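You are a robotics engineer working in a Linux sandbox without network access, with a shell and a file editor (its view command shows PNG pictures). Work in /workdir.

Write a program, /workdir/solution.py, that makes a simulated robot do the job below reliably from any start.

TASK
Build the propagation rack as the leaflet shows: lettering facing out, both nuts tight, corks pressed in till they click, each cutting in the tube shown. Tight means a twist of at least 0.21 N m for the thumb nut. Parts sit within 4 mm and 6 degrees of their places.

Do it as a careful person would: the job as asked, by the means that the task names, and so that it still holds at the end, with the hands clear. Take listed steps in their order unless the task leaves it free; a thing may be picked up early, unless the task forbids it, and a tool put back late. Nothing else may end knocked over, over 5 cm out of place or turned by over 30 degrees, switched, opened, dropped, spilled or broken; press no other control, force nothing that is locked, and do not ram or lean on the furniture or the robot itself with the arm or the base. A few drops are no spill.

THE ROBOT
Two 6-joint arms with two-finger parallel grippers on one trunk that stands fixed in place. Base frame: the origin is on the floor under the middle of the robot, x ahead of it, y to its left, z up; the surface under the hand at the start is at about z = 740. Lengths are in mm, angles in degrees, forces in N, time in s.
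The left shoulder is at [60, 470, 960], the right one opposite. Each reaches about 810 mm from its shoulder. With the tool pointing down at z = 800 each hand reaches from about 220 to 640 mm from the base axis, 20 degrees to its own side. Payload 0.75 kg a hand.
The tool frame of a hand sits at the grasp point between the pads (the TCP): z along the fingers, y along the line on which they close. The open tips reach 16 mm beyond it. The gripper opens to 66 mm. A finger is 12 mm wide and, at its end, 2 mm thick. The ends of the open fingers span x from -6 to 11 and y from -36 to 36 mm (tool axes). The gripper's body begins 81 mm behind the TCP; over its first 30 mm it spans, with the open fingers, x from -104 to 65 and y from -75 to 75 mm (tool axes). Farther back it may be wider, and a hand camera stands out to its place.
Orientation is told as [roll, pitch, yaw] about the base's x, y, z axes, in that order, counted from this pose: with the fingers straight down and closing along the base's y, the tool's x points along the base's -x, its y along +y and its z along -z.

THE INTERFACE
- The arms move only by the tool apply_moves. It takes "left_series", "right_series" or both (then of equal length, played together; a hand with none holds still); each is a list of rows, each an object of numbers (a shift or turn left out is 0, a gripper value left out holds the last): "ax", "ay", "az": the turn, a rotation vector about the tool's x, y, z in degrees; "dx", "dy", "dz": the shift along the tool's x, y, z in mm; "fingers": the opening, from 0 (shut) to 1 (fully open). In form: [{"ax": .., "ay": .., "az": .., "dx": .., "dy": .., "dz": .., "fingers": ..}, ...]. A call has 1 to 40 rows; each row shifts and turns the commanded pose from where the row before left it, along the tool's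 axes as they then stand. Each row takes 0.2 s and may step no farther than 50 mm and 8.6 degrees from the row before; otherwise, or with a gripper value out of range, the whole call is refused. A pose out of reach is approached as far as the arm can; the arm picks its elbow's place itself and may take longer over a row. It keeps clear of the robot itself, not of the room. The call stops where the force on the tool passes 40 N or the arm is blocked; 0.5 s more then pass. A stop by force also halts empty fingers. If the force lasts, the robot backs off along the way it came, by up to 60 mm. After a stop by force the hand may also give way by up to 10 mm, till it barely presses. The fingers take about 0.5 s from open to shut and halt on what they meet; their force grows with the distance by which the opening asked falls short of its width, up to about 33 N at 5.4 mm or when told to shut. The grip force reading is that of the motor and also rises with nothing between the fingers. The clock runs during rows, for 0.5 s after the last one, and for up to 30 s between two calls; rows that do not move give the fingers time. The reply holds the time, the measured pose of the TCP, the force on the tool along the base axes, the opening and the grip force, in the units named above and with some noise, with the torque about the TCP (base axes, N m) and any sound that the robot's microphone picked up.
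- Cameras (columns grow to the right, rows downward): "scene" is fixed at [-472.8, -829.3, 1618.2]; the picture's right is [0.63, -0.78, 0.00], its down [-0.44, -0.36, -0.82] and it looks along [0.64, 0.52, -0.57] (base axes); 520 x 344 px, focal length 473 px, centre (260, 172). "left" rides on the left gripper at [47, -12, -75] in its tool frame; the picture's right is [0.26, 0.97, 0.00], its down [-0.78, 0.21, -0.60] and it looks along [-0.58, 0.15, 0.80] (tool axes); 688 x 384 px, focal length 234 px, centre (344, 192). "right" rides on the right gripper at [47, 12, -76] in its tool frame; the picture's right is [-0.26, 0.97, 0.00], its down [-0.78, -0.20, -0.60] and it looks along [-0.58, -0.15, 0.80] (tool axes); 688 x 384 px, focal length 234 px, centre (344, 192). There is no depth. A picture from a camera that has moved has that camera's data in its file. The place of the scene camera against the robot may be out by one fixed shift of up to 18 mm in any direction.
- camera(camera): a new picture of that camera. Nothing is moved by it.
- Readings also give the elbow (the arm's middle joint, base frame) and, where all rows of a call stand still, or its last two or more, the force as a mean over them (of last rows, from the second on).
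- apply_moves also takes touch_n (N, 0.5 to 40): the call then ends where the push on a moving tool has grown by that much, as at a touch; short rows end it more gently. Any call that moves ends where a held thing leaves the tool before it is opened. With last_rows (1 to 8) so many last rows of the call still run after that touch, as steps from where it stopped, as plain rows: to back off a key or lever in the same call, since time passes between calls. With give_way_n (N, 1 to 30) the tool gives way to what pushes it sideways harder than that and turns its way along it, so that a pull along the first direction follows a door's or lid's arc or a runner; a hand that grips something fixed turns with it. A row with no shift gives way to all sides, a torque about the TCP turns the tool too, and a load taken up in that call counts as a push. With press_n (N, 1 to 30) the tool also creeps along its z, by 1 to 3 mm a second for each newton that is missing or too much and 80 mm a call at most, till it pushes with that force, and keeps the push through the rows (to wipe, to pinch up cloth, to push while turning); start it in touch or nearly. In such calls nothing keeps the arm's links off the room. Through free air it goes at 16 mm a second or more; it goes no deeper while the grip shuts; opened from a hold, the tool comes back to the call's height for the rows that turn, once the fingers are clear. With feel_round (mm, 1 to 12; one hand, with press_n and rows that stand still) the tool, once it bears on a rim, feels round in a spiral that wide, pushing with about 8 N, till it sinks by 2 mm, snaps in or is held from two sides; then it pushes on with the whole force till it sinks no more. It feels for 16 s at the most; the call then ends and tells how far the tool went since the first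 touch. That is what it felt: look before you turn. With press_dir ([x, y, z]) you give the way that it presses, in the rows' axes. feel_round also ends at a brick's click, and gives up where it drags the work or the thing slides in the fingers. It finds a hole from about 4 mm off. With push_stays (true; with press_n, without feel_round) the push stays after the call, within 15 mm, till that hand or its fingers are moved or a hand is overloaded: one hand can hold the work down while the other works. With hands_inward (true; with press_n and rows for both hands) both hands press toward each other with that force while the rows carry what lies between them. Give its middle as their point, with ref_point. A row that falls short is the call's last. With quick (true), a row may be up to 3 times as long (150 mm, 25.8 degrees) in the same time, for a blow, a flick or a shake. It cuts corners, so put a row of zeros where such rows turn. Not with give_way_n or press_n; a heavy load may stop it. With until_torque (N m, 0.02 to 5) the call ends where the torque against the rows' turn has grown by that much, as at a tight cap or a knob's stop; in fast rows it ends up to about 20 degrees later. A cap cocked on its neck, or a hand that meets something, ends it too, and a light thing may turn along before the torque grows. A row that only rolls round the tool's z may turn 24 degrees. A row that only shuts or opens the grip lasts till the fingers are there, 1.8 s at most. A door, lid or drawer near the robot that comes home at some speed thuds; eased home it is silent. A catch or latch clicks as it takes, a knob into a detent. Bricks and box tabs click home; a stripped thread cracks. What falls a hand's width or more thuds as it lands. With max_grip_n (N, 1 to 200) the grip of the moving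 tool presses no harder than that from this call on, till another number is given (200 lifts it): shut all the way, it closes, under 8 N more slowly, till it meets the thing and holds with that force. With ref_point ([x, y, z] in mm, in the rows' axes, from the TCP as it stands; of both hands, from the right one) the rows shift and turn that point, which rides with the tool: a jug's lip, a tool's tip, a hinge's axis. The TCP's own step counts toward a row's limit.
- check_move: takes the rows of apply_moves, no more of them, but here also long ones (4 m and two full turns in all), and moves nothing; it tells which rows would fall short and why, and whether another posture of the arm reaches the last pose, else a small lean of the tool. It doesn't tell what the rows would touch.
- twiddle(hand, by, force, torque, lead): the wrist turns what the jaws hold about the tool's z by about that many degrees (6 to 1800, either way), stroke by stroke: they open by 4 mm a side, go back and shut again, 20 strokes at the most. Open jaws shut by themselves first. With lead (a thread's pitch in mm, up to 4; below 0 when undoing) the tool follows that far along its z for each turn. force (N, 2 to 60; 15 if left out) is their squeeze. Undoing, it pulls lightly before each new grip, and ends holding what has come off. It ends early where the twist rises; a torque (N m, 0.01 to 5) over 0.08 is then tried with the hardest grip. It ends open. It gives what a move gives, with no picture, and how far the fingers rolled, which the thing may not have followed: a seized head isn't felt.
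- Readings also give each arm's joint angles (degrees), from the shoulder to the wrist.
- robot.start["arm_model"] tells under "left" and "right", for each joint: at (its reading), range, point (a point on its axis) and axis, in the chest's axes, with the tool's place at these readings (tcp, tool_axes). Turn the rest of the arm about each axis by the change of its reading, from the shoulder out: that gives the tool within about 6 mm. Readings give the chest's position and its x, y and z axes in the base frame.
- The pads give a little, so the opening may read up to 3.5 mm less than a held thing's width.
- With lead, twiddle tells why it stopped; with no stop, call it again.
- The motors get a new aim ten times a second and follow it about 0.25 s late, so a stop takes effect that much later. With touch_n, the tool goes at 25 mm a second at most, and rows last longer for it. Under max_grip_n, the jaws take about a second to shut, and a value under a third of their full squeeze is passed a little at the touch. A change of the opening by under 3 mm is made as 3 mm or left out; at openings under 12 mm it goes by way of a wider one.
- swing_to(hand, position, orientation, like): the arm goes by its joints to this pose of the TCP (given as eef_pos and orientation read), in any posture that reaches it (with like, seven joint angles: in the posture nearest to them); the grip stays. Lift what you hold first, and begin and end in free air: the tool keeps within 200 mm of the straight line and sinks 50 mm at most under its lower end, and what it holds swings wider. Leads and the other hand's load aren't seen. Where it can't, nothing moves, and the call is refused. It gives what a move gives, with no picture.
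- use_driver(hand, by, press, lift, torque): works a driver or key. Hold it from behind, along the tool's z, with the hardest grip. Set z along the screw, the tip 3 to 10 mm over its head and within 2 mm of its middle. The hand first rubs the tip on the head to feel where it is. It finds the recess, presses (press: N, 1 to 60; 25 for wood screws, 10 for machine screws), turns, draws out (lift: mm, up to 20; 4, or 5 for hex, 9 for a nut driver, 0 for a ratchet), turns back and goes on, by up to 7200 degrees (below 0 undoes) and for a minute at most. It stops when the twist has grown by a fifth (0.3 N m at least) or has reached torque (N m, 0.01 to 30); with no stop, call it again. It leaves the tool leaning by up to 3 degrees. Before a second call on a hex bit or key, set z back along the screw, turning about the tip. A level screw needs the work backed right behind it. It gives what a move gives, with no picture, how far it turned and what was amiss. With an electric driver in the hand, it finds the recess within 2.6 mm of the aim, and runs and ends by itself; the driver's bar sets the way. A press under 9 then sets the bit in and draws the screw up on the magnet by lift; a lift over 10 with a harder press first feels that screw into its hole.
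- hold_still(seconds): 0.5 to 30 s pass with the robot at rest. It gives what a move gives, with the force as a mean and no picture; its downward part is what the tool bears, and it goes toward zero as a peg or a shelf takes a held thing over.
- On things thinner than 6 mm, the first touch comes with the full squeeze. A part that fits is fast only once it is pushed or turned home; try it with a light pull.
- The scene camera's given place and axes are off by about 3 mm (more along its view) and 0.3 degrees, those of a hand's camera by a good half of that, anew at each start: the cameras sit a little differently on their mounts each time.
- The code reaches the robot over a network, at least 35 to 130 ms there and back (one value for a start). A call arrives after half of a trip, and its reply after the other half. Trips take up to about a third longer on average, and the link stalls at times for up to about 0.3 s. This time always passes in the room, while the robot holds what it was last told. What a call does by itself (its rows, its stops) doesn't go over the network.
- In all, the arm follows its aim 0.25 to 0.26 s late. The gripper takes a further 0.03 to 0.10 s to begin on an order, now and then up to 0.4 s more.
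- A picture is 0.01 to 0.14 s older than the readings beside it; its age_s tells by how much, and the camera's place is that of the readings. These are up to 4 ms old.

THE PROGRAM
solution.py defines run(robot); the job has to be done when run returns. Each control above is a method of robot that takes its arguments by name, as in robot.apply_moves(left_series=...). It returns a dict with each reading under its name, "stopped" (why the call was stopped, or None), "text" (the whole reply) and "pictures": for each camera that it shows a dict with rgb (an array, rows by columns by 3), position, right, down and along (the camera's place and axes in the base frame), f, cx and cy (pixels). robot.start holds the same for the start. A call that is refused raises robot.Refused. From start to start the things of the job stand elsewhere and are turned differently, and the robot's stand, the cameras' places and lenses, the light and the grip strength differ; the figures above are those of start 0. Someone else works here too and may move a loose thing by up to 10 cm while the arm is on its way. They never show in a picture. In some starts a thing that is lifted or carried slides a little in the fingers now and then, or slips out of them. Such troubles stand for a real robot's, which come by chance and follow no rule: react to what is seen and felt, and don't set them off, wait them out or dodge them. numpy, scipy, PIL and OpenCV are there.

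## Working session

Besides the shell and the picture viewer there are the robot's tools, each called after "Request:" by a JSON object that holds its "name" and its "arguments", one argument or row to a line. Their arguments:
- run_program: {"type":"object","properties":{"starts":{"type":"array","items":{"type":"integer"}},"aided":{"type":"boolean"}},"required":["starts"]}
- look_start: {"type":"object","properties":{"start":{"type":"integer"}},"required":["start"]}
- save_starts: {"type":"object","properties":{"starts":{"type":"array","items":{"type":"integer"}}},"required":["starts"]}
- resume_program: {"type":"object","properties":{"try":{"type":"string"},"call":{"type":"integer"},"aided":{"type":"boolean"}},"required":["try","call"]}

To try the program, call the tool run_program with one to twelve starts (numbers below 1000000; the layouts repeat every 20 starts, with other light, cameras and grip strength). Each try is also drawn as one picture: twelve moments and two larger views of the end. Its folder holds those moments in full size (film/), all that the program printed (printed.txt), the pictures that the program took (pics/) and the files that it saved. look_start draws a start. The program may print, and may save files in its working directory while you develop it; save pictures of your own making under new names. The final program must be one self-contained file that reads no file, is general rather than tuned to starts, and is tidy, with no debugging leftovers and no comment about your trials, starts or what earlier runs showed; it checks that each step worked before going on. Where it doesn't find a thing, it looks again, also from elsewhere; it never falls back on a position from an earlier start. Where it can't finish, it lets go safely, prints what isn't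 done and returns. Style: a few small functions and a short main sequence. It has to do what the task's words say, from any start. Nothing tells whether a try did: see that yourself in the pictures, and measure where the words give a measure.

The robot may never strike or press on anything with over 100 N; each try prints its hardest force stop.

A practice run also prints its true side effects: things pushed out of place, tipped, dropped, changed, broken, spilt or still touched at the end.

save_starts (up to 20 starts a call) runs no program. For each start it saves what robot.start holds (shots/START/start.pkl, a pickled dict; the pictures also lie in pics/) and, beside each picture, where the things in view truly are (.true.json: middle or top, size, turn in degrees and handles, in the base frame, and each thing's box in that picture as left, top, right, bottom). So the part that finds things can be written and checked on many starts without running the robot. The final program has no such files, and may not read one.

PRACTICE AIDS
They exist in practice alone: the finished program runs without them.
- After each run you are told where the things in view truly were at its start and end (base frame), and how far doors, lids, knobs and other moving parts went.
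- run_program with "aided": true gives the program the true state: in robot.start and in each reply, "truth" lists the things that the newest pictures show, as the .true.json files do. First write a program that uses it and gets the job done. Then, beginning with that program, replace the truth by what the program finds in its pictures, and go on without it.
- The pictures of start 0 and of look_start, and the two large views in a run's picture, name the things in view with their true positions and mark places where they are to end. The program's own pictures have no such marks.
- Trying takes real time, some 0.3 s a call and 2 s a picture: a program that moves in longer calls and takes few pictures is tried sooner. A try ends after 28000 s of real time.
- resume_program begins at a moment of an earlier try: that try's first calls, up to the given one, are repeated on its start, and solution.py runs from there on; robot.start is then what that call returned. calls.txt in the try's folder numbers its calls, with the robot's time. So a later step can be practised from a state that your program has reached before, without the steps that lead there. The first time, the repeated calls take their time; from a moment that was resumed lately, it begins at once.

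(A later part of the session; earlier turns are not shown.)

Request:
{"name": "run_program", "arguments": {
  "starts": [1102,1104,1110,1111,1112,1113,1114,1115,1116,1117,1118,1119]
}}

```text
start 1102: the program ran to its end; ended at 3080 s after 1693 calls; force stops 0; side effects: none; picture: runs/054_start1102/film.png
truly, at the start (base frame, mm): rack base middle [522.0, 26.0, 753.0], turned -111.0 degrees; rack rail middle [355.0, 28.0, 746.0], turned -85.0 degrees; name plate middle [385.0, 355.0, 770.0], turned -90.0 degrees; rack upright middle [545.0, 405.0, 798.0], turned -90.0 degrees; rack upright middle [545.0, 305.0, 798.0], turned -90.0 degrees; rooting tube middle [420.0, -216.0, 804.0], turned -90.0 degrees; green cutting middle [540.0, -328.0, 845.0], turned -90.0 degrees; pink cutting middle [540.0, -216.0, 845.0], turned -90.0 degrees; rooting tube middle [420.0, -328.0, 804.0], turned -90.0 degrees; white cutting middle [540.0, -384.0, 845.0], turned -90.0 degrees; rooting tube middle [420.0, -384.0, 804.0], turned -90.0 degrees; purple cutting middle [269.0, -284.0, 742.0], turned 27.0 degrees; thumb nut middle [488.0, 400.0, 757.0], turned -90.0 degrees; thumb nut middle [488.0, 310.0, 757.0], turned -90.0 degrees; bored cork middle [435.0, 436.0, 760.0], turned -90.0 degrees; bored cork middle [435.0, 382.0, 760.0], turned -90.0 degrees
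truly, at the end (base frame, mm): rack base middle [523.0, 27.0, 753.0], turned -112.0 degrees; rack rail middle [533.0, 21.0, 833.0], turned -111.0 degrees; name plate middle [489.0, 39.0, 772.0], turned -111.0 degrees; rack upright middle [587.0, 156.0, 800.0], turned -112.0 degrees; rack upright middle [481.0, -113.0, 800.0], turned -113.0 degrees; rooting tube middle [567.0, 105.0, 806.0], turned 143.0 degrees; green cutting middle [601.0, 91.0, 851.0], turned -113.0 degrees; rooting tube middle [545.0, 50.0, 806.0], turned 20.0 degrees; pink cutting middle [580.0, 37.0, 851.0], turned -110.0 degrees; rooting tube middle [523.0, -6.0, 806.0], turned 22.0 degrees; white cutting middle [557.0, -21.0, 851.0], turned -113.0 degrees; rooting tube middle [501.0, -62.0, 806.0], turned -109.0 degrees; purple cutting middle [538.0, -69.0, 850.0], turned -100.0 degrees; thumb nut middle [587.0, 156.0, 847.0], turned 87.0 degrees; thumb nut middle [481.0, -113.0, 847.0], turned 133.0 degrees; bored cork middle [568.0, 105.0, 862.0], turned -22.0 degrees

start 1104: the program ran to its end; ended at 3256 s after 1764 calls; force stops 0; side effects: none; picture: runs/054_start1104/film.png
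truly, at the start (base frame, mm): rack base middle [501.0, 39.0, 753.0], turned -88.0 degrees; rack rail middle [361.0, 38.0, 746.0], turned -93.0 degrees; name plate middle [385.0, 355.0, 770.0], turned -90.0 degrees; rack upright middle [628.0, 415.0, 757.0], turned 161.0 degrees; rack upright middle [545.0, 305.0, 798.0], turned -90.0 degrees; rooting tube middle [400.0, -222.0, 804.0], turned -97.0 degrees; green cutting middle [505.0, -348.0, 845.0], turned -97.0 degrees; rooting tube middle [393.0, -278.0, 804.0], turned -97.0 degrees; pink cutting middle [535.0, -266.0, 750.0], turned 173.0 degrees; rooting tube middle [386.0, -333.0, 804.0], turned -97.0 degrees; white cutting middle [498.0, -403.0, 845.0], turned -97.0 degrees; rooting tube middle [379.0, -389.0, 804.0], turned -97.0 degrees; purple cutting middle [603.0, -310.0, 766.0], turned 36.0 degrees; thumb nut middle [488.0, 400.0, 757.0], turned -90.0 degrees; thumb nut middle [488.0, 310.0, 757.0], turned -90.0 degrees; bored cork middle [435.0, 436.0, 760.0], turned -90.0 degrees
truly, at the end (base frame, mm): rack base middle [501.0, 39.0, 753.0], turned -88.0 degrees; rack rail middle [514.0, 40.0, 833.0], turned -88.0 degrees; name plate middle [465.0, 38.0, 772.0], turned -89.0 degrees; rack upright middle [509.0, 184.0, 800.0], turned -90.0 degrees; rack upright middle [517.0, -106.0, 800.0], turned -90.0 degrees; rooting tube middle [512.0, 129.0, 806.0], turned -30.0 degrees; green cutting middle [549.0, 129.0, 851.0], turned -90.0 degrees; pink cutting middle [552.0, 70.0, 852.0], turned -89.0 degrees; white cutting middle [552.0, 10.0, 851.0], turned -87.0 degrees; rooting tube middle [517.0, -51.0, 806.0], turned 45.0 degrees; purple cutting middle [554.0, -49.0, 851.0], turned -88.0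 degrees; thumb nut middle [517.0, -106.0, 847.0], turned 91.0 degrees; bored cork middle [513.0, 129.0, 862.0], turned -15.0 degrees; bored cork middle [515.0, 69.0, 862.0], turned -146.0 degrees; bored cork middle [516.0, 9.0, 862.0], turned -43.0 degrees; bored cork middle [518.0, -50.0, 862.0], turned 54.0 degrees

start 1110: the program ran to its end; ended at 3032 s after 1523 calls; force stops 0; side effects: none; picture: runs/054_start1110/film.png
truly, at the start (base frame, mm): rack base middle [420.0, -40.0, 753.0], turned 92.0 degrees; rack rail middle [289.0, -75.0, 746.0], turned 78.0 degrees; name plate middle [285.0, 255.0, 770.0], turned -90.0 degrees; rack upright middle [445.0, 305.0, 798.0], turned -90.0 degrees; rack upright middle [445.0, 205.0, 798.0], turned -90.0 degrees; rooting tube middle [292.0, -327.0, 804.0], turned -87.0 degrees; green cutting middle [417.0, -433.0, 845.0], turned -87.0 degrees; rooting tube middle [295.0, -383.0, 804.0], turned -87.0 degrees; pink cutting middle [412.0, -321.0, 845.0], turned -87.0 degrees; rooting tube middle [297.0, -439.0, 804.0], turned -87.0 degrees; white cutting middle [419.0, -489.0, 845.0], turned -87.0 degrees; rooting tube middle [300.0, -495.0, 804.0], turned -87.0 degrees; purple cutting middle [414.0, -377.0, 845.0], turned -87.0 degrees; thumb nut middle [384.0, 320.0, 757.0], turned -4.0 degrees; thumb nut middle [388.0, 210.0, 757.0], turned -90.0 degrees; bored cork middle [335.0, 336.0, 760.0], turned -90.0 degrees
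truly, at the end (base frame, mm): rack base middle [420.0, -40.0, 753.0], turned 92.0 degrees; rack rail middle [409.0, -41.0, 833.0], turned 92.0 degrees; name plate middle [456.0, -39.0, 772.0], turned 92.0 degrees; rack upright middle [404.0, 105.0, 800.0], turned -90.0 degrees; rack upright middle [413.0, -185.0, 800.0], turned -90.0 degrees; rooting tube middle [405.0, 50.0, 806.0], turned 44.0 degrees; green cutting middle [374.0, -135.0, 851.0], turned 96.0 degrees; rooting tube middle [407.0, -11.0, 806.0], turned 47.0 degrees; pink cutting middle [371.0, -71.0, 851.0], turned 90.0 degrees; rooting tube middle [409.0, -71.0, 806.0], turned 59.0 degrees; white cutting middle [370.0, -11.0, 851.0], turned 90.0 degrees; rooting tube middle [411.0, -131.0, 806.0], turned 9.0 degrees; purple cutting middle [368.0, 49.0, 851.0], turned 90.0 degrees; thumb nut middle [404.0, 105.0, 847.0], turned -90.0 degrees; thumb nut middle [413.0, -185.0, 847.0], turned 36.0 degrees; bored cork middle [404.0, 50.0, 862.0], turned 2.0 degrees

start 1111: the program ran to its end; ended at 3187 s after 1781 calls; force stops 0; side effects: none; picture: runs/054_start1111/film.png
truly, at the start (base frame, mm): rack base middle [521.0, -65.0, 753.0], turned 92.0 degrees; rack rail middle [369.0, -79.0, 746.0], turned -94.0 degrees; name plate middle [385.0, 255.0, 770.0], turned -90.0 degrees; rack upright middle [545.0, 305.0, 798.0], turned -90.0 degrees; rack upright middle [545.0, 205.0, 798.0], turned -90.0 degrees; rooting tube middle [411.0, -329.0, 804.0], turned -91.0 degrees; green cutting middle [357.0, -367.0, 765.0], turned -35.0 degrees; rooting tube middle [410.0, -385.0, 804.0], turned -91.0 degrees; pink cutting middle [530.0, -330.0, 845.0], turned -91.0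 degrees; rooting tube middle [409.0, -441.0, 804.0], turned -91.0 degrees; white cutting middle [528.0, -498.0, 845.0], turned -91.0 degrees; rooting tube middle [408.0, -497.0, 804.0], turned -91.0 degrees; purple cutting middle [529.0, -386.0, 845.0], turned -91.0 degrees; thumb nut middle [482.0, 267.0, 757.0], turned 91.0 degrees; thumb nut middle [488.0, 210.0, 757.0], turned -90.0 degrees; bored cork middle [435.0, 336.0, 760.0], turned -90.0 degrees
truly, at the end (base frame, mm): rack base middle [521.0, -65.0, 753.0], turned 92.0 degrees; rack rail middle [510.0, -66.0, 833.0], turned -88.0 degrees; name plate middle [558.0, -64.0, 772.0], turned 91.0 degrees; rack upright middle [505.0, 79.0, 800.0], turned -89.0 degrees; rack upright middle [514.0, -210.0, 800.0], turned -89.0 degrees; rooting tube middle [506.0, 24.0, 806.0], turned 47.0 degrees; green cutting middle [475.0, -152.0, 851.0], turned 85.0 degrees; rooting tube middle [508.0, -36.0, 806.0], turned 16.0 degrees; pink cutting middle [476.0, -84.0, 851.0], turned 71.0 degrees; rooting tube middle [510.0, -95.0, 806.0], turned 62.0 degrees; white cutting middle [471.0, -34.0, 850.0], turned 87.0 degrees; rooting tube middle [512.0, -156.0, 806.0], turned -118.0 degrees; purple cutting middle [469.0, 26.0, 850.0], turned 87.0 degrees; thumb nut middle [505.0, 79.0, 847.0], turned 45.0 degrees; thumb nut middle [514.0, -210.0, 847.0], turned -87.0 degrees; bored cork middle [505.0, 24.0, 862.0], turned 152.0 degrees

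start 1112: the program ran to its end; ended at 2847 s after 1533 calls; force stops 0; side effects: none; picture: runs/054_start1112/film.png
truly, at the start (base frame, mm): rack base middle [465.0, -15.0, 753.0], turned -82.0 degrees; rack rail middle [301.0, -13.0, 746.0], turned -88.0 degrees; name plate middle [335.0, 305.0, 770.0], turned -90.0 degrees; rack upright middle [495.0, 355.0, 798.0], turned -90.0 degrees; rack upright middle [495.0, 255.0, 798.0], turned -90.0 degrees; rooting tube middle [370.0, -266.0, 804.0], turned -90.0 degrees; green cutting middle [490.0, -378.0, 845.0], turned -90.0 degrees; rooting tube middle [370.0, -322.0, 804.0], turned -90.0 degrees; pink cutting middle [490.0, -266.0, 845.0], turned -90.0 degrees; rooting tube middle [370.0, -378.0, 804.0], turned -90.0 degrees; white cutting middle [479.0, -493.0, 759.0], turned 75.0 degrees; rooting tube middle [370.0, -434.0, 804.0], turned -90.0 degrees; purple cutting middle [490.0, -322.0, 845.0], turned -90.0 degrees; thumb nut middle [440.0, 313.0, 757.0], turned -24.0 degrees; thumb nut middle [438.0, 260.0, 757.0], turned -90.0 degrees; bored cork middle [385.0, 386.0, 760.0], turned -90.0 degrees
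truly, at the end (base frame, mm): rack base middle [466.0, -15.0, 753.0], turned -82.0 degrees; rack rail middle [478.0, -14.0, 833.0], turned -82.0 degrees; name plate middle [431.0, -21.0, 772.0], turned -82.0 degrees; rack upright middle [457.0, 130.0, 800.0], turned -82.0 degrees; rack upright middle [499.0, -157.0, 800.0], turned 97.0 degrees; rooting tube middle [465.0, 76.0, 806.0], turned 38.0 degrees; green cutting middle [501.0, 82.0, 851.0], turned -80.0 degrees; rooting tube middle [474.0, 16.0, 806.0], turned 22.0 degrees; pink cutting middle [510.0, 23.0, 851.0], turned -79.0 degrees; rooting tube middle [483.0, -43.0, 806.0], turned 22.0 degrees; white cutting middle [520.0, -40.0, 851.0], turned -84.0 degrees; rooting tube middle [492.0, -103.0, 806.0], turned -144.0 degrees; purple cutting middle [528.0, -100.0, 851.0], turned -85.0 degrees; thumb nut middle [457.0, 130.0, 847.0], turned -31.0 degrees; thumb nut middle [499.0, -157.0, 847.0], turned -126.0 degrees; bored cork middle [466.0, 76.0, 862.0], turned 10.0 degrees

start 1113: the program ran to its end; ended at 3227 s after 1687 calls; force stops 0; side effects: none; picture: runs/054_start1113/film.png
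truly, at the start (base frame, mm): rack base middle [417.0, -83.0, 753.0], turned -86.0 degrees; rack rail middle [256.0, -103.0, 746.0], turned -90.0 degrees; name plate middle [279.0, 262.0, 770.0], turned -93.0 degrees; rack upright middle [530.0, 276.0, 748.0], turned -14.0 degrees; rack upright middle [437.0, 204.0, 798.0], turned -93.0 degrees; rooting tube middle [320.0, -316.0, 804.0], turned -90.0 degrees; green cutting middle [440.0, -428.0, 845.0], turned -90.0 degrees; rooting tube middle [320.0, -372.0, 804.0], turned -90.0 degrees; pink cutting middle [440.0, -316.0, 845.0], turned -90.0 degrees; rooting tube middle [320.0, -428.0, 804.0], turned -90.0 degrees; white cutting middle [434.0, -545.0, 759.0], turned 120.0 degrees; rooting tube middle [320.0, -484.0, 804.0], turned -90.0 degrees; purple cutting middle [440.0, -372.0, 845.0], turned -90.0 degrees; thumb nut middle [384.0, 302.0, 757.0], turned -93.0 degrees; thumb nut middle [393.0, 352.0, 757.0], turned -96.0 degrees; bored cork middle [333.0, 341.0, 760.0], turned -93.0 degrees
truly, at the end (base frame, mm): rack base middle [417.0, -83.0, 753.0], turned -86.0 degrees; rack rail middle [430.0, -84.0, 833.0], turned -86.0 degrees; name plate middle [382.0, -86.0, 772.0], turned -86.0 degrees; rack upright middle [420.0, 62.0, 800.0], turned 93.0 degrees; rack upright middle [440.0, -227.0, 800.0], turned 93.0 degrees; rooting tube middle [425.0, 6.0, 806.0], turned 38.0 degrees; green cutting middle [462.0, 4.0, 851.0], turned -93.0 degrees; rooting tube middle [429.0, -53.0, 806.0], turned 54.0 degrees; pink cutting middle [467.0, -52.0, 852.0], turned -88.0 degrees; rooting tube middle [433.0, -113.0, 806.0], turned -58.0 degrees; white cutting middle [470.0, -112.0, 851.0], turned -89.0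 degrees; rooting tube middle [437.0, -173.0, 806.0], turned 18.0 degrees; purple cutting middle [475.0, -172.0, 853.0], turned -88.0 degrees; thumb nut middle [440.0, -227.0, 847.0], turned 151.0 degrees; thumb nut middle [420.0, 62.0, 847.0], turned -49.0 degrees; bored cork middle [426.0, 6.0, 862.0], turned 19.0 degrees

start 1114: the program ran to its end; ended at 3051 s after 1676 calls; force stops 0; side effects: none; picture: runs/054_start1114/film.png
truly, at the start (base frame, mm): rack base middle [502.0, 33.0, 753.0], turned -86.0 degrees; rack rail middle [353.0, 22.0, 746.0], turned -101.0 degrees; name plate middle [385.0, 355.0, 770.0], turned -90.0 degrees; rack upright middle [545.0, 405.0, 798.0], turned -90.0 degrees; rack upright middle [545.0, 305.0, 798.0], turned -90.0 degrees; rooting tube middle [411.0, -231.0, 804.0], turned -89.0 degrees; green cutting middle [704.0, -386.0, 759.0], turned -171.0 degrees; rooting tube middle [413.0, -287.0, 804.0], turned -89.0 degrees; pink cutting middle [531.0, -228.0, 845.0], turned -89.0 degrees; rooting tube middle [414.0, -343.0, 804.0], turned -89.0 degrees; white cutting middle [535.0, -396.0, 845.0], turned -89.0 degrees; rooting tube middle [416.0, -399.0, 804.0], turned -89.0 degrees; purple cutting middle [532.0, -284.0, 845.0], turned -89.0 degrees; thumb nut middle [488.0, 400.0, 757.0], turned -90.0 degrees; thumb nut middle [488.0, 310.0, 757.0], turned -90.0 degrees; bored cork middle [435.0, 436.0, 760.0], turned -90.0 degrees
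truly, at the end (base frame, mm): rack base middle [502.0, 33.0, 753.0], turned -86.0 degrees; rack rail middle [513.0, 33.0, 833.0], turned -86.0 degrees; name plate middle [466.0, 29.0, 772.0], turned -86.0 degrees; rack upright middle [503.0, 178.0, 800.0], turned -86.0 degrees; rooting tube middle [508.0, 123.0, 806.0], turned -3.0 degrees; green cutting middle [545.0, 128.0, 853.0], turned -83.0 degrees; pink cutting middle [549.0, 64.0, 851.0], turned -88.0 degrees; white cutting middle [555.0, 7.0, 854.0], turned -85.0 degrees; purple cutting middle [559.0, -51.0, 853.0], turned -82.0 degrees; thumb nut middle [503.0, 178.0, 847.0], turned -51.0 degrees; thumb nut middle [525.0, -111.0, 847.0], turned -147.0 degrees; bored cork middle [508.0, 123.0, 862.0], turned 6.0 degrees; bored cork middle [513.0, 63.0, 862.0], turned -22.0 degrees; bored cork middle [517.0, 3.0, 862.0], turned -22.0 degrees; bored cork middle [522.0, -57.0, 862.0], turned 163.0 degrees; cuttings board middle [472.0, -312.0, 772.0], turned -89.0 degrees

start 1115: the program ran to its end; ended at 3371 s after 1813 calls; force stops 0; side effects: none; picture: runs/054_start1115/film.png
truly, at the start (base frame, mm): rack base middle [506.0, -34.0, 753.0], turned -93.0 degrees; rack rail middle [382.0, -49.0, 746.0], turned -83.0 degrees; name plate middle [385.0, 305.0, 770.0], turned -90.0 degrees; rack upright middle [653.0, 379.0, 765.0], turned -93.0 degrees; rack upright middle [545.0, 255.0, 798.0], turned -90.0 degrees; rooting tube middle [417.0, -276.0, 804.0], turned -91.0 degrees; green cutting middle [535.0, -389.0, 845.0], turned -91.0 degrees; rooting tube middle [416.0, -332.0, 804.0], turned -91.0 degrees; pink cutting middle [536.0, -277.0, 845.0], turned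 -91.0 degrees; rooting tube middle [416.0, -388.0, 804.0], turned -91.0 degrees; white cutting middle [534.0, -445.0, 845.0], turned -91.0 degrees; rooting tube middle [415.0, -444.0, 804.0], turned -91.0 degrees; purple cutting middle [536.0, -333.0, 845.0], turned -91.0 degrees; thumb nut middle [488.0, 318.0, 757.0], turned -33.0 degrees; thumb nut middle [485.0, 406.0, 757.0], turned 97.0 degrees; bored cork middle [435.0, 386.0, 760.0], turned -90.0 degrees
truly, at the end (base frame, mm): rack base middle [506.0, -34.0, 753.0], turned -93.0 degrees; rack rail middle [518.0, -35.0, 833.0], turned -93.0 degrees; name plate middle [471.0, -33.0, 772.0], turned -93.0 degrees; rack upright middle [525.0, 110.0, 800.0], turned 86.0 degrees; rack upright middle [511.0, -179.0, 800.0], turned -94.0 degrees; rooting tube middle [524.0, 55.0, 806.0], turned 21.0 degrees; green cutting middle [561.0, 53.0, 851.0], turned -94.0 degrees; rooting tube middle [521.0, -5.0, 806.0], turned 8.0 degrees; pink cutting middle [558.0, -5.0, 852.0], turned -90.0 degrees; rooting tube middle [518.0, -64.0, 806.0], turned 24.0 degrees; white cutting middle [556.0, -67.0, 853.0], turned -95.0 degrees; rooting tube middle [515.0, -124.0, 806.0], turned -123.0 degrees; purple cutting middle [552.0, -128.0, 853.0], turned -96.0 degrees; thumb nut middle [511.0, -179.0, 847.0], turned -126.0 degrees; thumb nut middle [525.0, 110.0, 847.0], turned -174.0 degrees; bored cork middle [525.0, 55.0, 862.0], turned -16.0 degrees

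start 1116: the program ran to its end; ended at 3068 s after 1718 calls; force stops 0; side effects: none; picture: runs/054_start1116/film.png
truly, at the start (base frame, mm): rack base middle [466.0, -122.0, 753.0], turned -107.0 degrees; rack rail middle [309.0, -129.0, 746.0], turned -91.0 degrees; name plate middle [335.0, 205.0, 770.0], turned -90.0 degrees; rack upright middle [495.0, 255.0, 798.0], turned -90.0 degrees; rack upright middle [495.0, 155.0, 798.0], turned -90.0 degrees; rooting tube middle [351.0, -370.0, 804.0], turned -92.0 degrees; green cutting middle [466.0, -487.0, 845.0], turned -92.0 degrees; rooting tube middle [349.0, -426.0, 804.0], turned -92.0 degrees; pink cutting middle [471.0, -375.0, 845.0], turned -92.0 degrees; rooting tube middle [346.0, -482.0, 804.0], turned -92.0 degrees; white cutting middle [463.0, -543.0, 845.0], turned -92.0 degrees; rooting tube middle [344.0, -538.0, 804.0], turned -92.0 degrees; purple cutting middle [468.0, -431.0, 845.0], turned -92.0 degrees; thumb nut middle [431.0, 224.0, 757.0], turned -87.0 degrees; thumb nut middle [438.0, 160.0, 757.0], turned -90.0 degrees; bored cork middle [385.0, 286.0, 760.0], turned -90.0 degrees
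truly, at the end (base frame, mm): rack base middle [466.0, -122.0, 753.0], turned -107.0 degrees; rack rail middle [477.0, -126.0, 833.0], turned -107.0 degrees; name plate middle [432.0, -111.0, 772.0], turned -107.0 degrees; rack upright middle [520.0, 12.0, 800.0], turned -107.0 degrees; rack upright middle [435.0, -264.0, 800.0], turned -109.0 degrees; rooting tube middle [504.0, -40.0, 806.0], turned 26.0 degrees; green cutting middle [539.0, -51.0, 851.0], turned -108.0 degrees; rooting tube middle [487.0, -97.0, 806.0], turned 44.0 degrees; pink cutting middle [522.0, -110.0, 853.0], turned -110.0 degrees; rooting tube middle [469.0, -155.0, 806.0], turned -76.0 degrees; white cutting middle [503.0, -169.0, 851.0], turned -112.0 degrees; rooting tube middle [452.0, -212.0, 806.0], turned 12.0 degrees; purple cutting middle [486.0, -224.0, 851.0], turned -109.0 degrees; thumb nut middle [520.0, 12.0, 847.0], turned 11.0 degrees; thumb nut middle [435.0, -264.0, 847.0], turned -118.0 degrees; bored cork middle [504.0, -40.0, 862.0], turned 144.0 degrees

start 1117: the program ran to its end; ended at 3256 s after 1748 calls; force stops 0; side effects: none; picture: runs/054_start1117/film.png
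truly, at the start (base frame, mm): rack base middle [511.0, 36.0, 753.0], turned -93.0 degrees; rack rail middle [401.0, 49.0, 746.0], turned -95.0 degrees; name plate middle [385.0, 355.0, 770.0], turned -90.0 degrees; rack upright middle [630.0, 467.0, 748.0], turned -146.0 degrees; rack upright middle [545.0, 305.0, 798.0], turned -90.0 degrees; rooting tube middle [400.0, -221.0, 804.0], turned -95.0 degrees; green cutting middle [378.0, -240.0, 742.0], turned 161.0 degrees; rooting tube middle [395.0, -277.0, 804.0], turned -95.0 degrees; pink cutting middle [519.0, -232.0, 845.0], turned -95.0 degrees; rooting tube middle [390.0, -333.0, 804.0], turned -95.0 degrees; white cutting middle [504.0, -399.0, 845.0], turned -95.0 degrees; rooting tube middle [385.0, -389.0, 804.0], turned -95.0 degrees; purple cutting middle [514.0, -287.0, 845.0], turned -95.0 degrees; thumb nut middle [487.0, 350.0, 757.0], turned 14.0 degrees; thumb nut middle [488.0, 284.0, 757.0], turned -21.0 degrees; bored cork middle [435.0, 436.0, 760.0], turned -90.0 degrees
truly, at the end (base frame, mm): rack base middle [511.0, 36.0, 753.0], turned -93.0 degrees; rack rail middle [524.0, 35.0, 833.0], turned -92.0 degrees; name plate middle [475.0, 37.0, 772.0], turned -93.0 degrees; rack upright middle [529.0, 180.0, 800.0], turned -94.0 degrees; rack upright middle [517.0, -110.0, 800.0], turned -94.0 degrees; rooting tube middle [528.0, 124.0, 806.0], turned 3.0 degrees; green cutting middle [565.0, 121.0, 851.0], turned -94.0 degrees; rooting tube middle [526.0, 65.0, 806.0], turned 8.0 degrees; pink cutting middle [563.0, 61.0, 851.0], turned -95.0 degrees; rooting tube middle [524.0, 5.0, 806.0], turned 11.0 degrees; white cutting middle [561.0, 3.0, 852.0], turned -94.0 degrees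; rooting tube middle [521.0, -55.0, 806.0], turned 38.0 degrees; purple cutting middle [558.0, -56.0, 851.0], turned -91.0 degrees; thumb nut middle [529.0, 180.0, 847.0], turned -46.0 degrees; thumb nut middle [517.0, -110.0, 847.0], turned -41.0 degrees; bored cork middle [529.0, 124.0, 862.0], turned -31.0 degrees

start 1118: the program ran to its end; ended at 3211 s after 1702 calls; force stops 0; side effects: none; picture: runs/054_start1118/film.png
truly, at the start (base frame, mm): rack base middle [450.0, -29.0, 753.0], turned -83.0 degrees; rack rail middle [319.0, -29.0, 746.0], turned -92.0 degrees; name plate middle [335.0, 305.0, 770.0], turned -90.0 degrees; rack upright middle [576.0, 345.0, 766.0], turned -154.0 degrees; rack upright middle [495.0, 255.0, 798.0], turned -90.0 degrees; rooting tube middle [363.0, -269.0, 804.0], turned -96.0 degrees; green cutting middle [471.0, -392.0, 845.0], turned -96.0 degrees; rooting tube middle [358.0, -325.0, 804.0], turned -96.0 degrees; pink cutting middle [482.0, -281.0, 845.0], turned -96.0 degrees; rooting tube middle [352.0, -381.0, 804.0], turned -96.0 degrees; white cutting middle [466.0, -448.0, 845.0], turned -96.0 degrees; rooting tube middle [347.0, -436.0, 804.0], turned -96.0 degrees; purple cutting middle [477.0, -337.0, 845.0], turned -96.0 degrees; thumb nut middle [438.0, 350.0, 757.0], turned -90.0 degrees; thumb nut middle [443.0, 240.0, 757.0], turned -97.0 degrees; bored cork middle [385.0, 386.0, 760.0], turned -90.0 degrees
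truly, at the end (base frame, mm): rack base middle [451.0, -29.0, 753.0], turned -83.0 degrees; rack rail middle [463.0, -28.0, 833.0], turned -83.0 degrees; name plate middle [415.0, -34.0, 772.0], turned -84.0 degrees; rack upright middle [480.0, -172.0, 800.0], turned -84.0 degrees; rooting tube middle [454.0, 61.0, 806.0], turned 23.0 degrees; green cutting middle [490.0, 67.0, 851.0], turned -82.0 degrees; rooting tube middle [461.0, 2.0, 806.0], turned 20.0 degrees; pink cutting middle [499.0, 5.0, 854.0], turned -85.0 degrees; rooting tube middle [468.0, -58.0, 806.0], turned 21.0 degrees; white cutting middle [506.0, -58.0, 854.0], turned -90.0 degrees; rooting tube middle [474.0, -116.0, 806.0], turned 67.0 degrees; purple cutting middle [511.0, -113.0, 851.0], turned -85.0 degrees; thumb nut middle [445.0, 117.0, 847.0], turned -175.0 degrees; thumb nut middle [480.0, -172.0, 847.0], turned 163.0 degrees; bored cork middle [455.0, 62.0, 862.0], turned -1.0 degrees; bored cork middle [461.0, 2.0, 862.0], turned -19.0 degrees

start 1119: the program ran to its end; ended at 3036 s after 1655 calls; force stops 0; side effects: none; picture: runs/054_start1119/film.png
truly, at the start (base frame, mm): rack base middle [451.0, -181.0, 753.0], turned -80.0 degrees; rack rail middle [304.0, -193.0, 746.0], turned -91.0 degrees; name plate middle [335.0, 155.0, 770.0], turned -90.0 degrees; rack upright middle [597.0, 191.0, 748.0], turned -147.0 degrees; rack upright middle [495.0, 105.0, 798.0], turned -90.0 degrees; rooting tube middle [370.0, -416.0, 804.0], turned -90.0 degrees; green cutting middle [490.0, -528.0, 845.0], turned -90.0 degrees; rooting tube middle [370.0, -472.0, 804.0], turned -90.0 degrees; pink cutting middle [490.0, -416.0, 845.0], turned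 -90.0 degrees; rooting tube middle [370.0, -528.0, 804.0], turned -90.0 degrees; white cutting middle [490.0, -584.0, 845.0], turned -90.0 degrees; rooting tube middle [370.0, -584.0, 804.0], turned -90.0 degrees; purple cutting middle [490.0, -472.0, 845.0], turned -90.0 degrees; thumb nut middle [437.0, 164.0, 757.0], turned -73.0 degrees; thumb nut middle [439.0, 234.0, 757.0], turned 99.0 degrees; bored cork middle [385.0, 236.0, 760.0], turned -90.0 degrees
truly, at the end (base frame, mm): rack base middle [451.0, -181.0, 753.0], turned -80.0 degrees; rack rail middle [463.0, -178.0, 833.0], turned -80.0 degrees; name plate middle [416.0, -186.0, 772.0], turned -80.0 degrees; rack upright middle [439.0, -35.0, 800.0], turned -82.0 degrees; rack upright middle [488.0, -322.0, 800.0], turned -82.0 degrees; rooting tube middle [449.0, -89.0, 806.0], turned 55.0 degrees; green cutting middle [485.0, -85.0, 851.0], turned -83.0 degrees; rooting tube middle [459.0, -148.0, 806.0], turned 115.0 degrees; pink cutting middle [496.0, -143.0, 853.0], turned -82.0 degrees; rooting tube middle [470.0, -208.0, 806.0], turned 98.0 degrees; white cutting middle [506.0, -203.0, 851.0], turned -82.0 degrees; rooting tube middle [480.0, -266.0, 806.0], turned -3.0 degrees; purple cutting middle [517.0, -263.0, 851.0], turned -85.0 degrees; thumb nut middle [488.0, -322.0, 847.0], turned 144.0 degrees; thumb nut middle [439.0, -35.0, 847.0], turned -1.0 degrees; bored cork middle [449.0, -89.0, 862.0], turned -5.0 degrees
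```

```bash
cd /workdir; cmp solution.py keep/final_054.py && echo same; wc -l solution.py; for d in runs/054_start*; do echo "== $d"; wc -c $d/printed.txt; cat $d/printed.txt | head -5; wc -l $d/calls.txt; done; ls runs/054_start1102; head -20 runs/054_start1102/calls.txt
```

```text
same
2224 solution.py
== runs/054_start1102
0 runs/054_start1102/printed.txt
1693 runs/054_start1102/calls.txt
== runs/054_start1104
0 runs/054_start1104/printed.txt
1764 runs/054_start1104/calls.txt
== runs/054_start1110
0 runs/054_start1110/printed.txt
1523 runs/054_start1110/calls.txt
== runs/054_start1111
0 runs/054_start1111/printed.txt
1781 runs/054_start1111/calls.txt
== runs/054_start1112
0 runs/054_start1112/printed.txt
1533 runs/054_start1112/calls.txt
== runs/054_start1113
0 runs/054_start1113/printed.txt
1687 runs/054_start1113/calls.txt
== runs/054_start1114
0 runs/054_start1114/printed.txt
1676 runs/054_start1114/calls.txt
== runs/054_start1115
0 runs/054_start1115/printed.txt
1813 runs/054_start1115/calls.txt
== runs/054_start1116
0 runs/054_start1116/printed.txt
1718 runs/054_start1116/calls.txt
== runs/054_start1117
0 runs/054_start1117/printed.txt
1748 runs/054_start1117/calls.txt
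== runs/054_start1118
0 runs/054_start1118/printed.txt
1702 runs/054_start1118/calls.txt
== runs/054_start1119
0 runs/054_start1119/printed.txt
1655 runs/054_start1119/calls.txt
calls.txt
film
film.png
pics
printed.txt
solution.py
1 0.8 s swing_to
2 1.6 s swing_to
3 4.8 s apply_moves
4 7.0 s apply_moves
5 8.1 s hold_still
6 8.2 s camera
7 12.0 s apply_moves
8 13.2 s hold_still
9 13.3 s camera
10 17.5 s apply_moves
11 18.6 s hold_still
12 18.7 s camera
13 22.7 s apply_moves
14 23.8 s hold_still
15 23.9 s camera
16 27.5 s apply_moves
17 28.6 s hold_still
18 28.7 s camera
19 30.9 s apply_moves
20 32.0 s hold_still
```

```bash
cd /workdir; for d in runs/054_start*; do echo "== $d"; cut -d' ' -f4- $d/calls.txt | sort | uniq -c | sort -rn | head -12; done | head -120; ls runs | tail -30; ls runs/054_start1102/film
```

```text
== runs/054_start1102
   1218 apply_moves
    202 hold_still
    202 camera
     71 swing_to
== runs/054_start1104
   1241 apply_moves
    224 hold_still
    224 camera
     75 swing_to
== runs/054_start1110
   1077 apply_moves
    192 hold_still
    192 camera
     62 swing_to
== runs/054_start1111
   1277 apply_moves
    214 hold_still
    214 camera
     76 swing_to
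== runs/054_start1112
   1076 apply_moves
    197 hold_still
    197 camera
     63 swing_to
== runs/054_start1113
   1185 apply_moves
    216 hold_still
    216 camera
     70 swing_to
== runs/054_start1114
   1178 apply_moves
    212 hold_still
    212 camera
     74 swing_to
== runs/054_start1115
   1268 apply_moves
    236 hold_still
    236 camera
     73 swing_to
== runs/054_start1116
   1224 apply_moves
    208 hold_still
    208 camera
     78 swing_to
== runs/054_start1117
   1237 apply_moves
    218 hold_still
    218 camera
     75 swing_to
== runs/054_start1118
   1160 apply_moves
    232 hold_still
    232 camera
     78 swing_to
== runs/054_start1119
   1171 apply_moves
    207 hold_still
    207 camera
     70 swing_to
052_start818
052_start819
052_start901
052_start908
052_start910
052_start911
053_start1000
053_start1001
053_start1002
053_start1003
053_start1004
053_start1005
053_start1006
053_start1007
053_start1008
053_start1009
053_start1011
053_start1017
054_start1102
054_start1104
054_start1110
054_start1111
054_start1112
054_start1113
054_start1114
054_start1115
054_start1116
054_start1117
054_start1118
054_start1119
00_0s.png
01_76s.png
02_153s.png
03_310s.png
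04_484s.png
05_825s.png
06_1015s.png
07_1391s.png
08_1713s.png
09_2338s.png
10_2730s.png
11_3080s.png
```

View /workdir/runs/054_start1111/film.png

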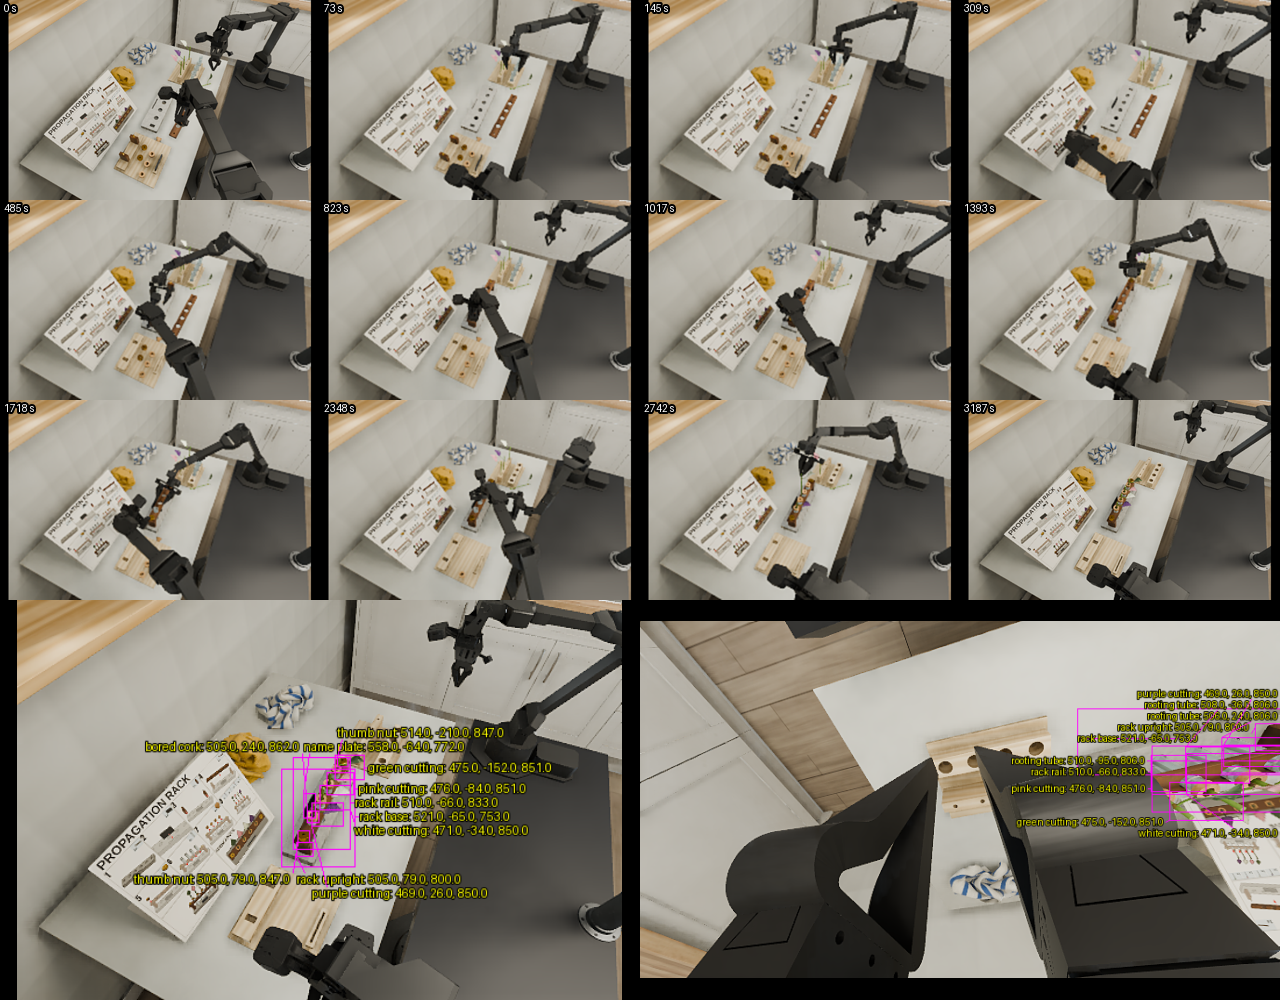

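```bash
cd /workdir; ls; ls src dev; wc -l src/*; cat start0/pics/000_scene.true.json 2>/dev/null | head -150; ls start0/pics
```

```text
cases
dev
keep
pics
runs
shots
solution.py
src
start0
up.py
v
dev:
__pycache__
ba.py
blob.py
boxfit.py
build.py
dry.py
e1.py
e2.py
e3.py
errfit.py
errfit2.py
fing.py
fing2.py
fl.py
geo0.py
kin0.py
lib0.py
o.sh
off.py
plot.py
rec.py
replay.py
res.sh
sheet.py
sol.py
st.py
sub.py
t_14.py
t_14b.py
t_a.py
t_aside.py
t_b.py
t_b9.py
t_c.py
t_c5.py
t_cal.py
t_cal2.py
t_chk.py
t_cloth.py
t_col.py
t_col2.py
t_d.py
t_dims.py
t_end.py
t_end2.py
t_f4.py
t_fail.py
t_find.py
t_flex.py
t_g14.py
t_hand.py
t_j.py
t_j2.py
t_j3.py
t_j4.py
t_j5.py
t_joint.py
t_lag.py
t_lag2.py
t_lag3.py
t_lag4.py
t_lag5.py
t_leaf.py
t_leafpic.py
t_let.py
t_line.py
t_ly.py
t_ly2.py
t_meet.py
t_meet2.py
t_nut.py
t_plan.py
t_plan2.py
t_plat.py
t_r2.py
t_reach.py
t_rec.py
t_rest.py
t_roll.py
t_route.py
t_short.py
t_side.py
t_stalk.py
t_surv.py
t_table.py
t_tmp.py
t_tone.py
t_tray.py
t_unused.py
t_up.py
t_v.py
t_var.py
t_yaw.py
t_yaw2.py
tr.sh
vs.py
x_1.py
x_2.py
x_blob.py
x_drift.py
x_exp.py
x_fine.py
x_meet.py
x_nut.py
x_rep.py
x_res.py
x_survey.py
x_t.py

src:
00_head.py
10_solids.py
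15_shapes.py
20_arm.py
30_calib.py
40_fit.py
45_world.py
50_find.py
55_survey.py
56_all.py
60_plan.py
70_handle.py
80_build.py
85_nuts.py
86_corks.py
90_main.py
   101 src/00_head.py
    91 src/10_solids.py
   120 src/15_shapes.py
   231 src/20_arm.py
   151 src/30_calib.py
   183 src/40_fit.py
   140 src/45_world.py
   232 src/50_find.py
    54 src/55_survey.py
   131 src/56_all.py
   222 src/60_plan.py
   200 src/70_handle.py
   140 src/80_build.py
    89 src/85_nuts.py
    27 src/86_corks.py
   129 src/90_main.py
  2241 total
000_left.json
000_left.png
000_right.json
000_right.png
000_scene.json
000_scene.png
```

```bash
cd /workdir; grep -n -i "cutting" solution.py | head -120
```

```text
297:CUTTING = (Shape().drum(3.2, (2, 167), STEM).drum(3.7, (134, 141), BRASS)
1022:          TUBE: .25, CUTTING: .36}    # the least match of a thing that is where it is expected
1048:    depth = distances(shape.solids[:1 if shape is CUTTING else 2], points).min(1)
1110:    """How well the pictures show the stem's ends and brown node, the leaf and its stalk, for each pose of a cutting."""
1114:    sunk = TABLE - put(poses, CUTTING.skin)[..., 2].min(1)
1124:    """The pose of a cutting, slid along its stem, turned about it and end for end as suits the pictures best."""
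1130:def roll_of(cutting, shots):
1131:    """By how much a cutting has rolled about its round stem, where its leaf leaves no doubt of it."""
1133:    return angles[(leafy(cutting.pose @ spin(2, angles), shots) + 0.5 * (angles == 0)).argmax()]
1147:    if shape is CUTTING:
1172:              else [2 * loose] * 3 + [lean, lean, 3 * loose * (shape in (PLATE, UPRIGHT, CUTTING))])
1309:                        CUTTING: [shift(x, 18, 7.3) @ spin(0, -3) for x in SLOTS]},
1311:# The cuttings, from left to right as the leaflet shows them.
1312:LEAVES = {"green cutting": GREEN, "pink cutting": PINK, "white cutting": WHITE, "purple cutting": PURPLE}
1331:    """Deals the places of the loose cuttings out among them by the colours of their leaves."""
1332:    cuttings = [thing for thing in world.but(*world.rack) if thing.shape is CUTTING and not thing.arm]
1333:    suits = [[other.colours[cutting.name] for other in cuttings] for cutting in cuttings]
1334:    dealt = [(cuttings[i].pose, cuttings[i].colours, cuttings[i].margin) for i in linear_sum_assignment(suits, True)[1]]
1335:    for cutting, found in zip(cuttings, dealt):
1336:        cutting.pose, cutting.colours, cutting.margin = found
1361:    for shape in (RAIL, BASE, PARTS_TRAY, PLANT_TRAY, None, UPRIGHT, NUT, STOPPER, CUTTING, PLATE, TUBE):
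1378:        if thing.shape is CUTTING:
1381:    if any(thing.shape is CUTTING and thing not in world.rack for thing in found) and not missing(world, CUTTING):
1403:    poses = variants(world, thing, thing.last, shots) if thing.shape in (CUTTING, UPRIGHT) else [thing.last]
1419:                    if thing.margin < CLEARLY * 0.6 or thing.shape in (CUTTING, UPRIGHT) and tilt(thing.pose) > 20]
1480:    Grips(CUTTING, [0], 8).add(shift(z=156), 6.4, 0, [8, 12, 14.5], range(-105, 106, 15), range(0, 360, 10), 0.3)
1707:    tool, by_the_leaf = thing.pose @ hold.tool, thing.shape is CUTTING and hold.tool[2, 3] > STALK[0, 2]
1709:    if thing.shape is CUTTING:      # a finger that comes down on it would crush it
1784:    middle = thing.pose @ (shift(z=100) @ spin(1, 90) if shape is CUTTING else shift(*shape.skin.mean(0)))
1785:    for side in (90, -90) if shape in (CUTTING, RAIL) else range(0, 360, 30):
1788:        yield behind @ shift({CUTTING: 17, RAIL: -4}.get(shape, edge + 7))
1811:    now, opening = cost_to_take(world, thing, thing.pose), {CUTTING: 50, RAIL: 56}.get(thing.shape, 20)
1812:    needed = now > 4 if thing.shape in (CUTTING, RAIL) else not any(holds_at_rest(world, thing))
1880:        """Whether the part is in its place; a nut moves down its stud, and a cutting leans in its tube."""
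1881:        limits = {NUT: (6, 6, 10, 10, 10, 180), CUTTING: (18, 18, 8, 11, 11, 40), TUBE: (4, 4, 4, 5, 5, 180),
1889:    own = ((part.pose @ shift(z=118), [.7, .7, 1, 2.5, 2.5, 3]) if part.shape is CUTTING
1918:        if evidence(world, part, shots[1:]) > (CLEARLY if part.shape is CUTTING else 0):
1923:    if part.shape is CUTTING and tilt(pose := by_leaf(part.pose, shots, 15, 0.25)) > 90:
2105:         *[(name, CUTTING, 1) for name in LEAVES]]
2133:            + [Seat(cutting, base, [cork], (0, 0, -106), [118, 7])
2134:               for cutting, cork in zip(world.of(CUTTING)[::way], corks)])
```

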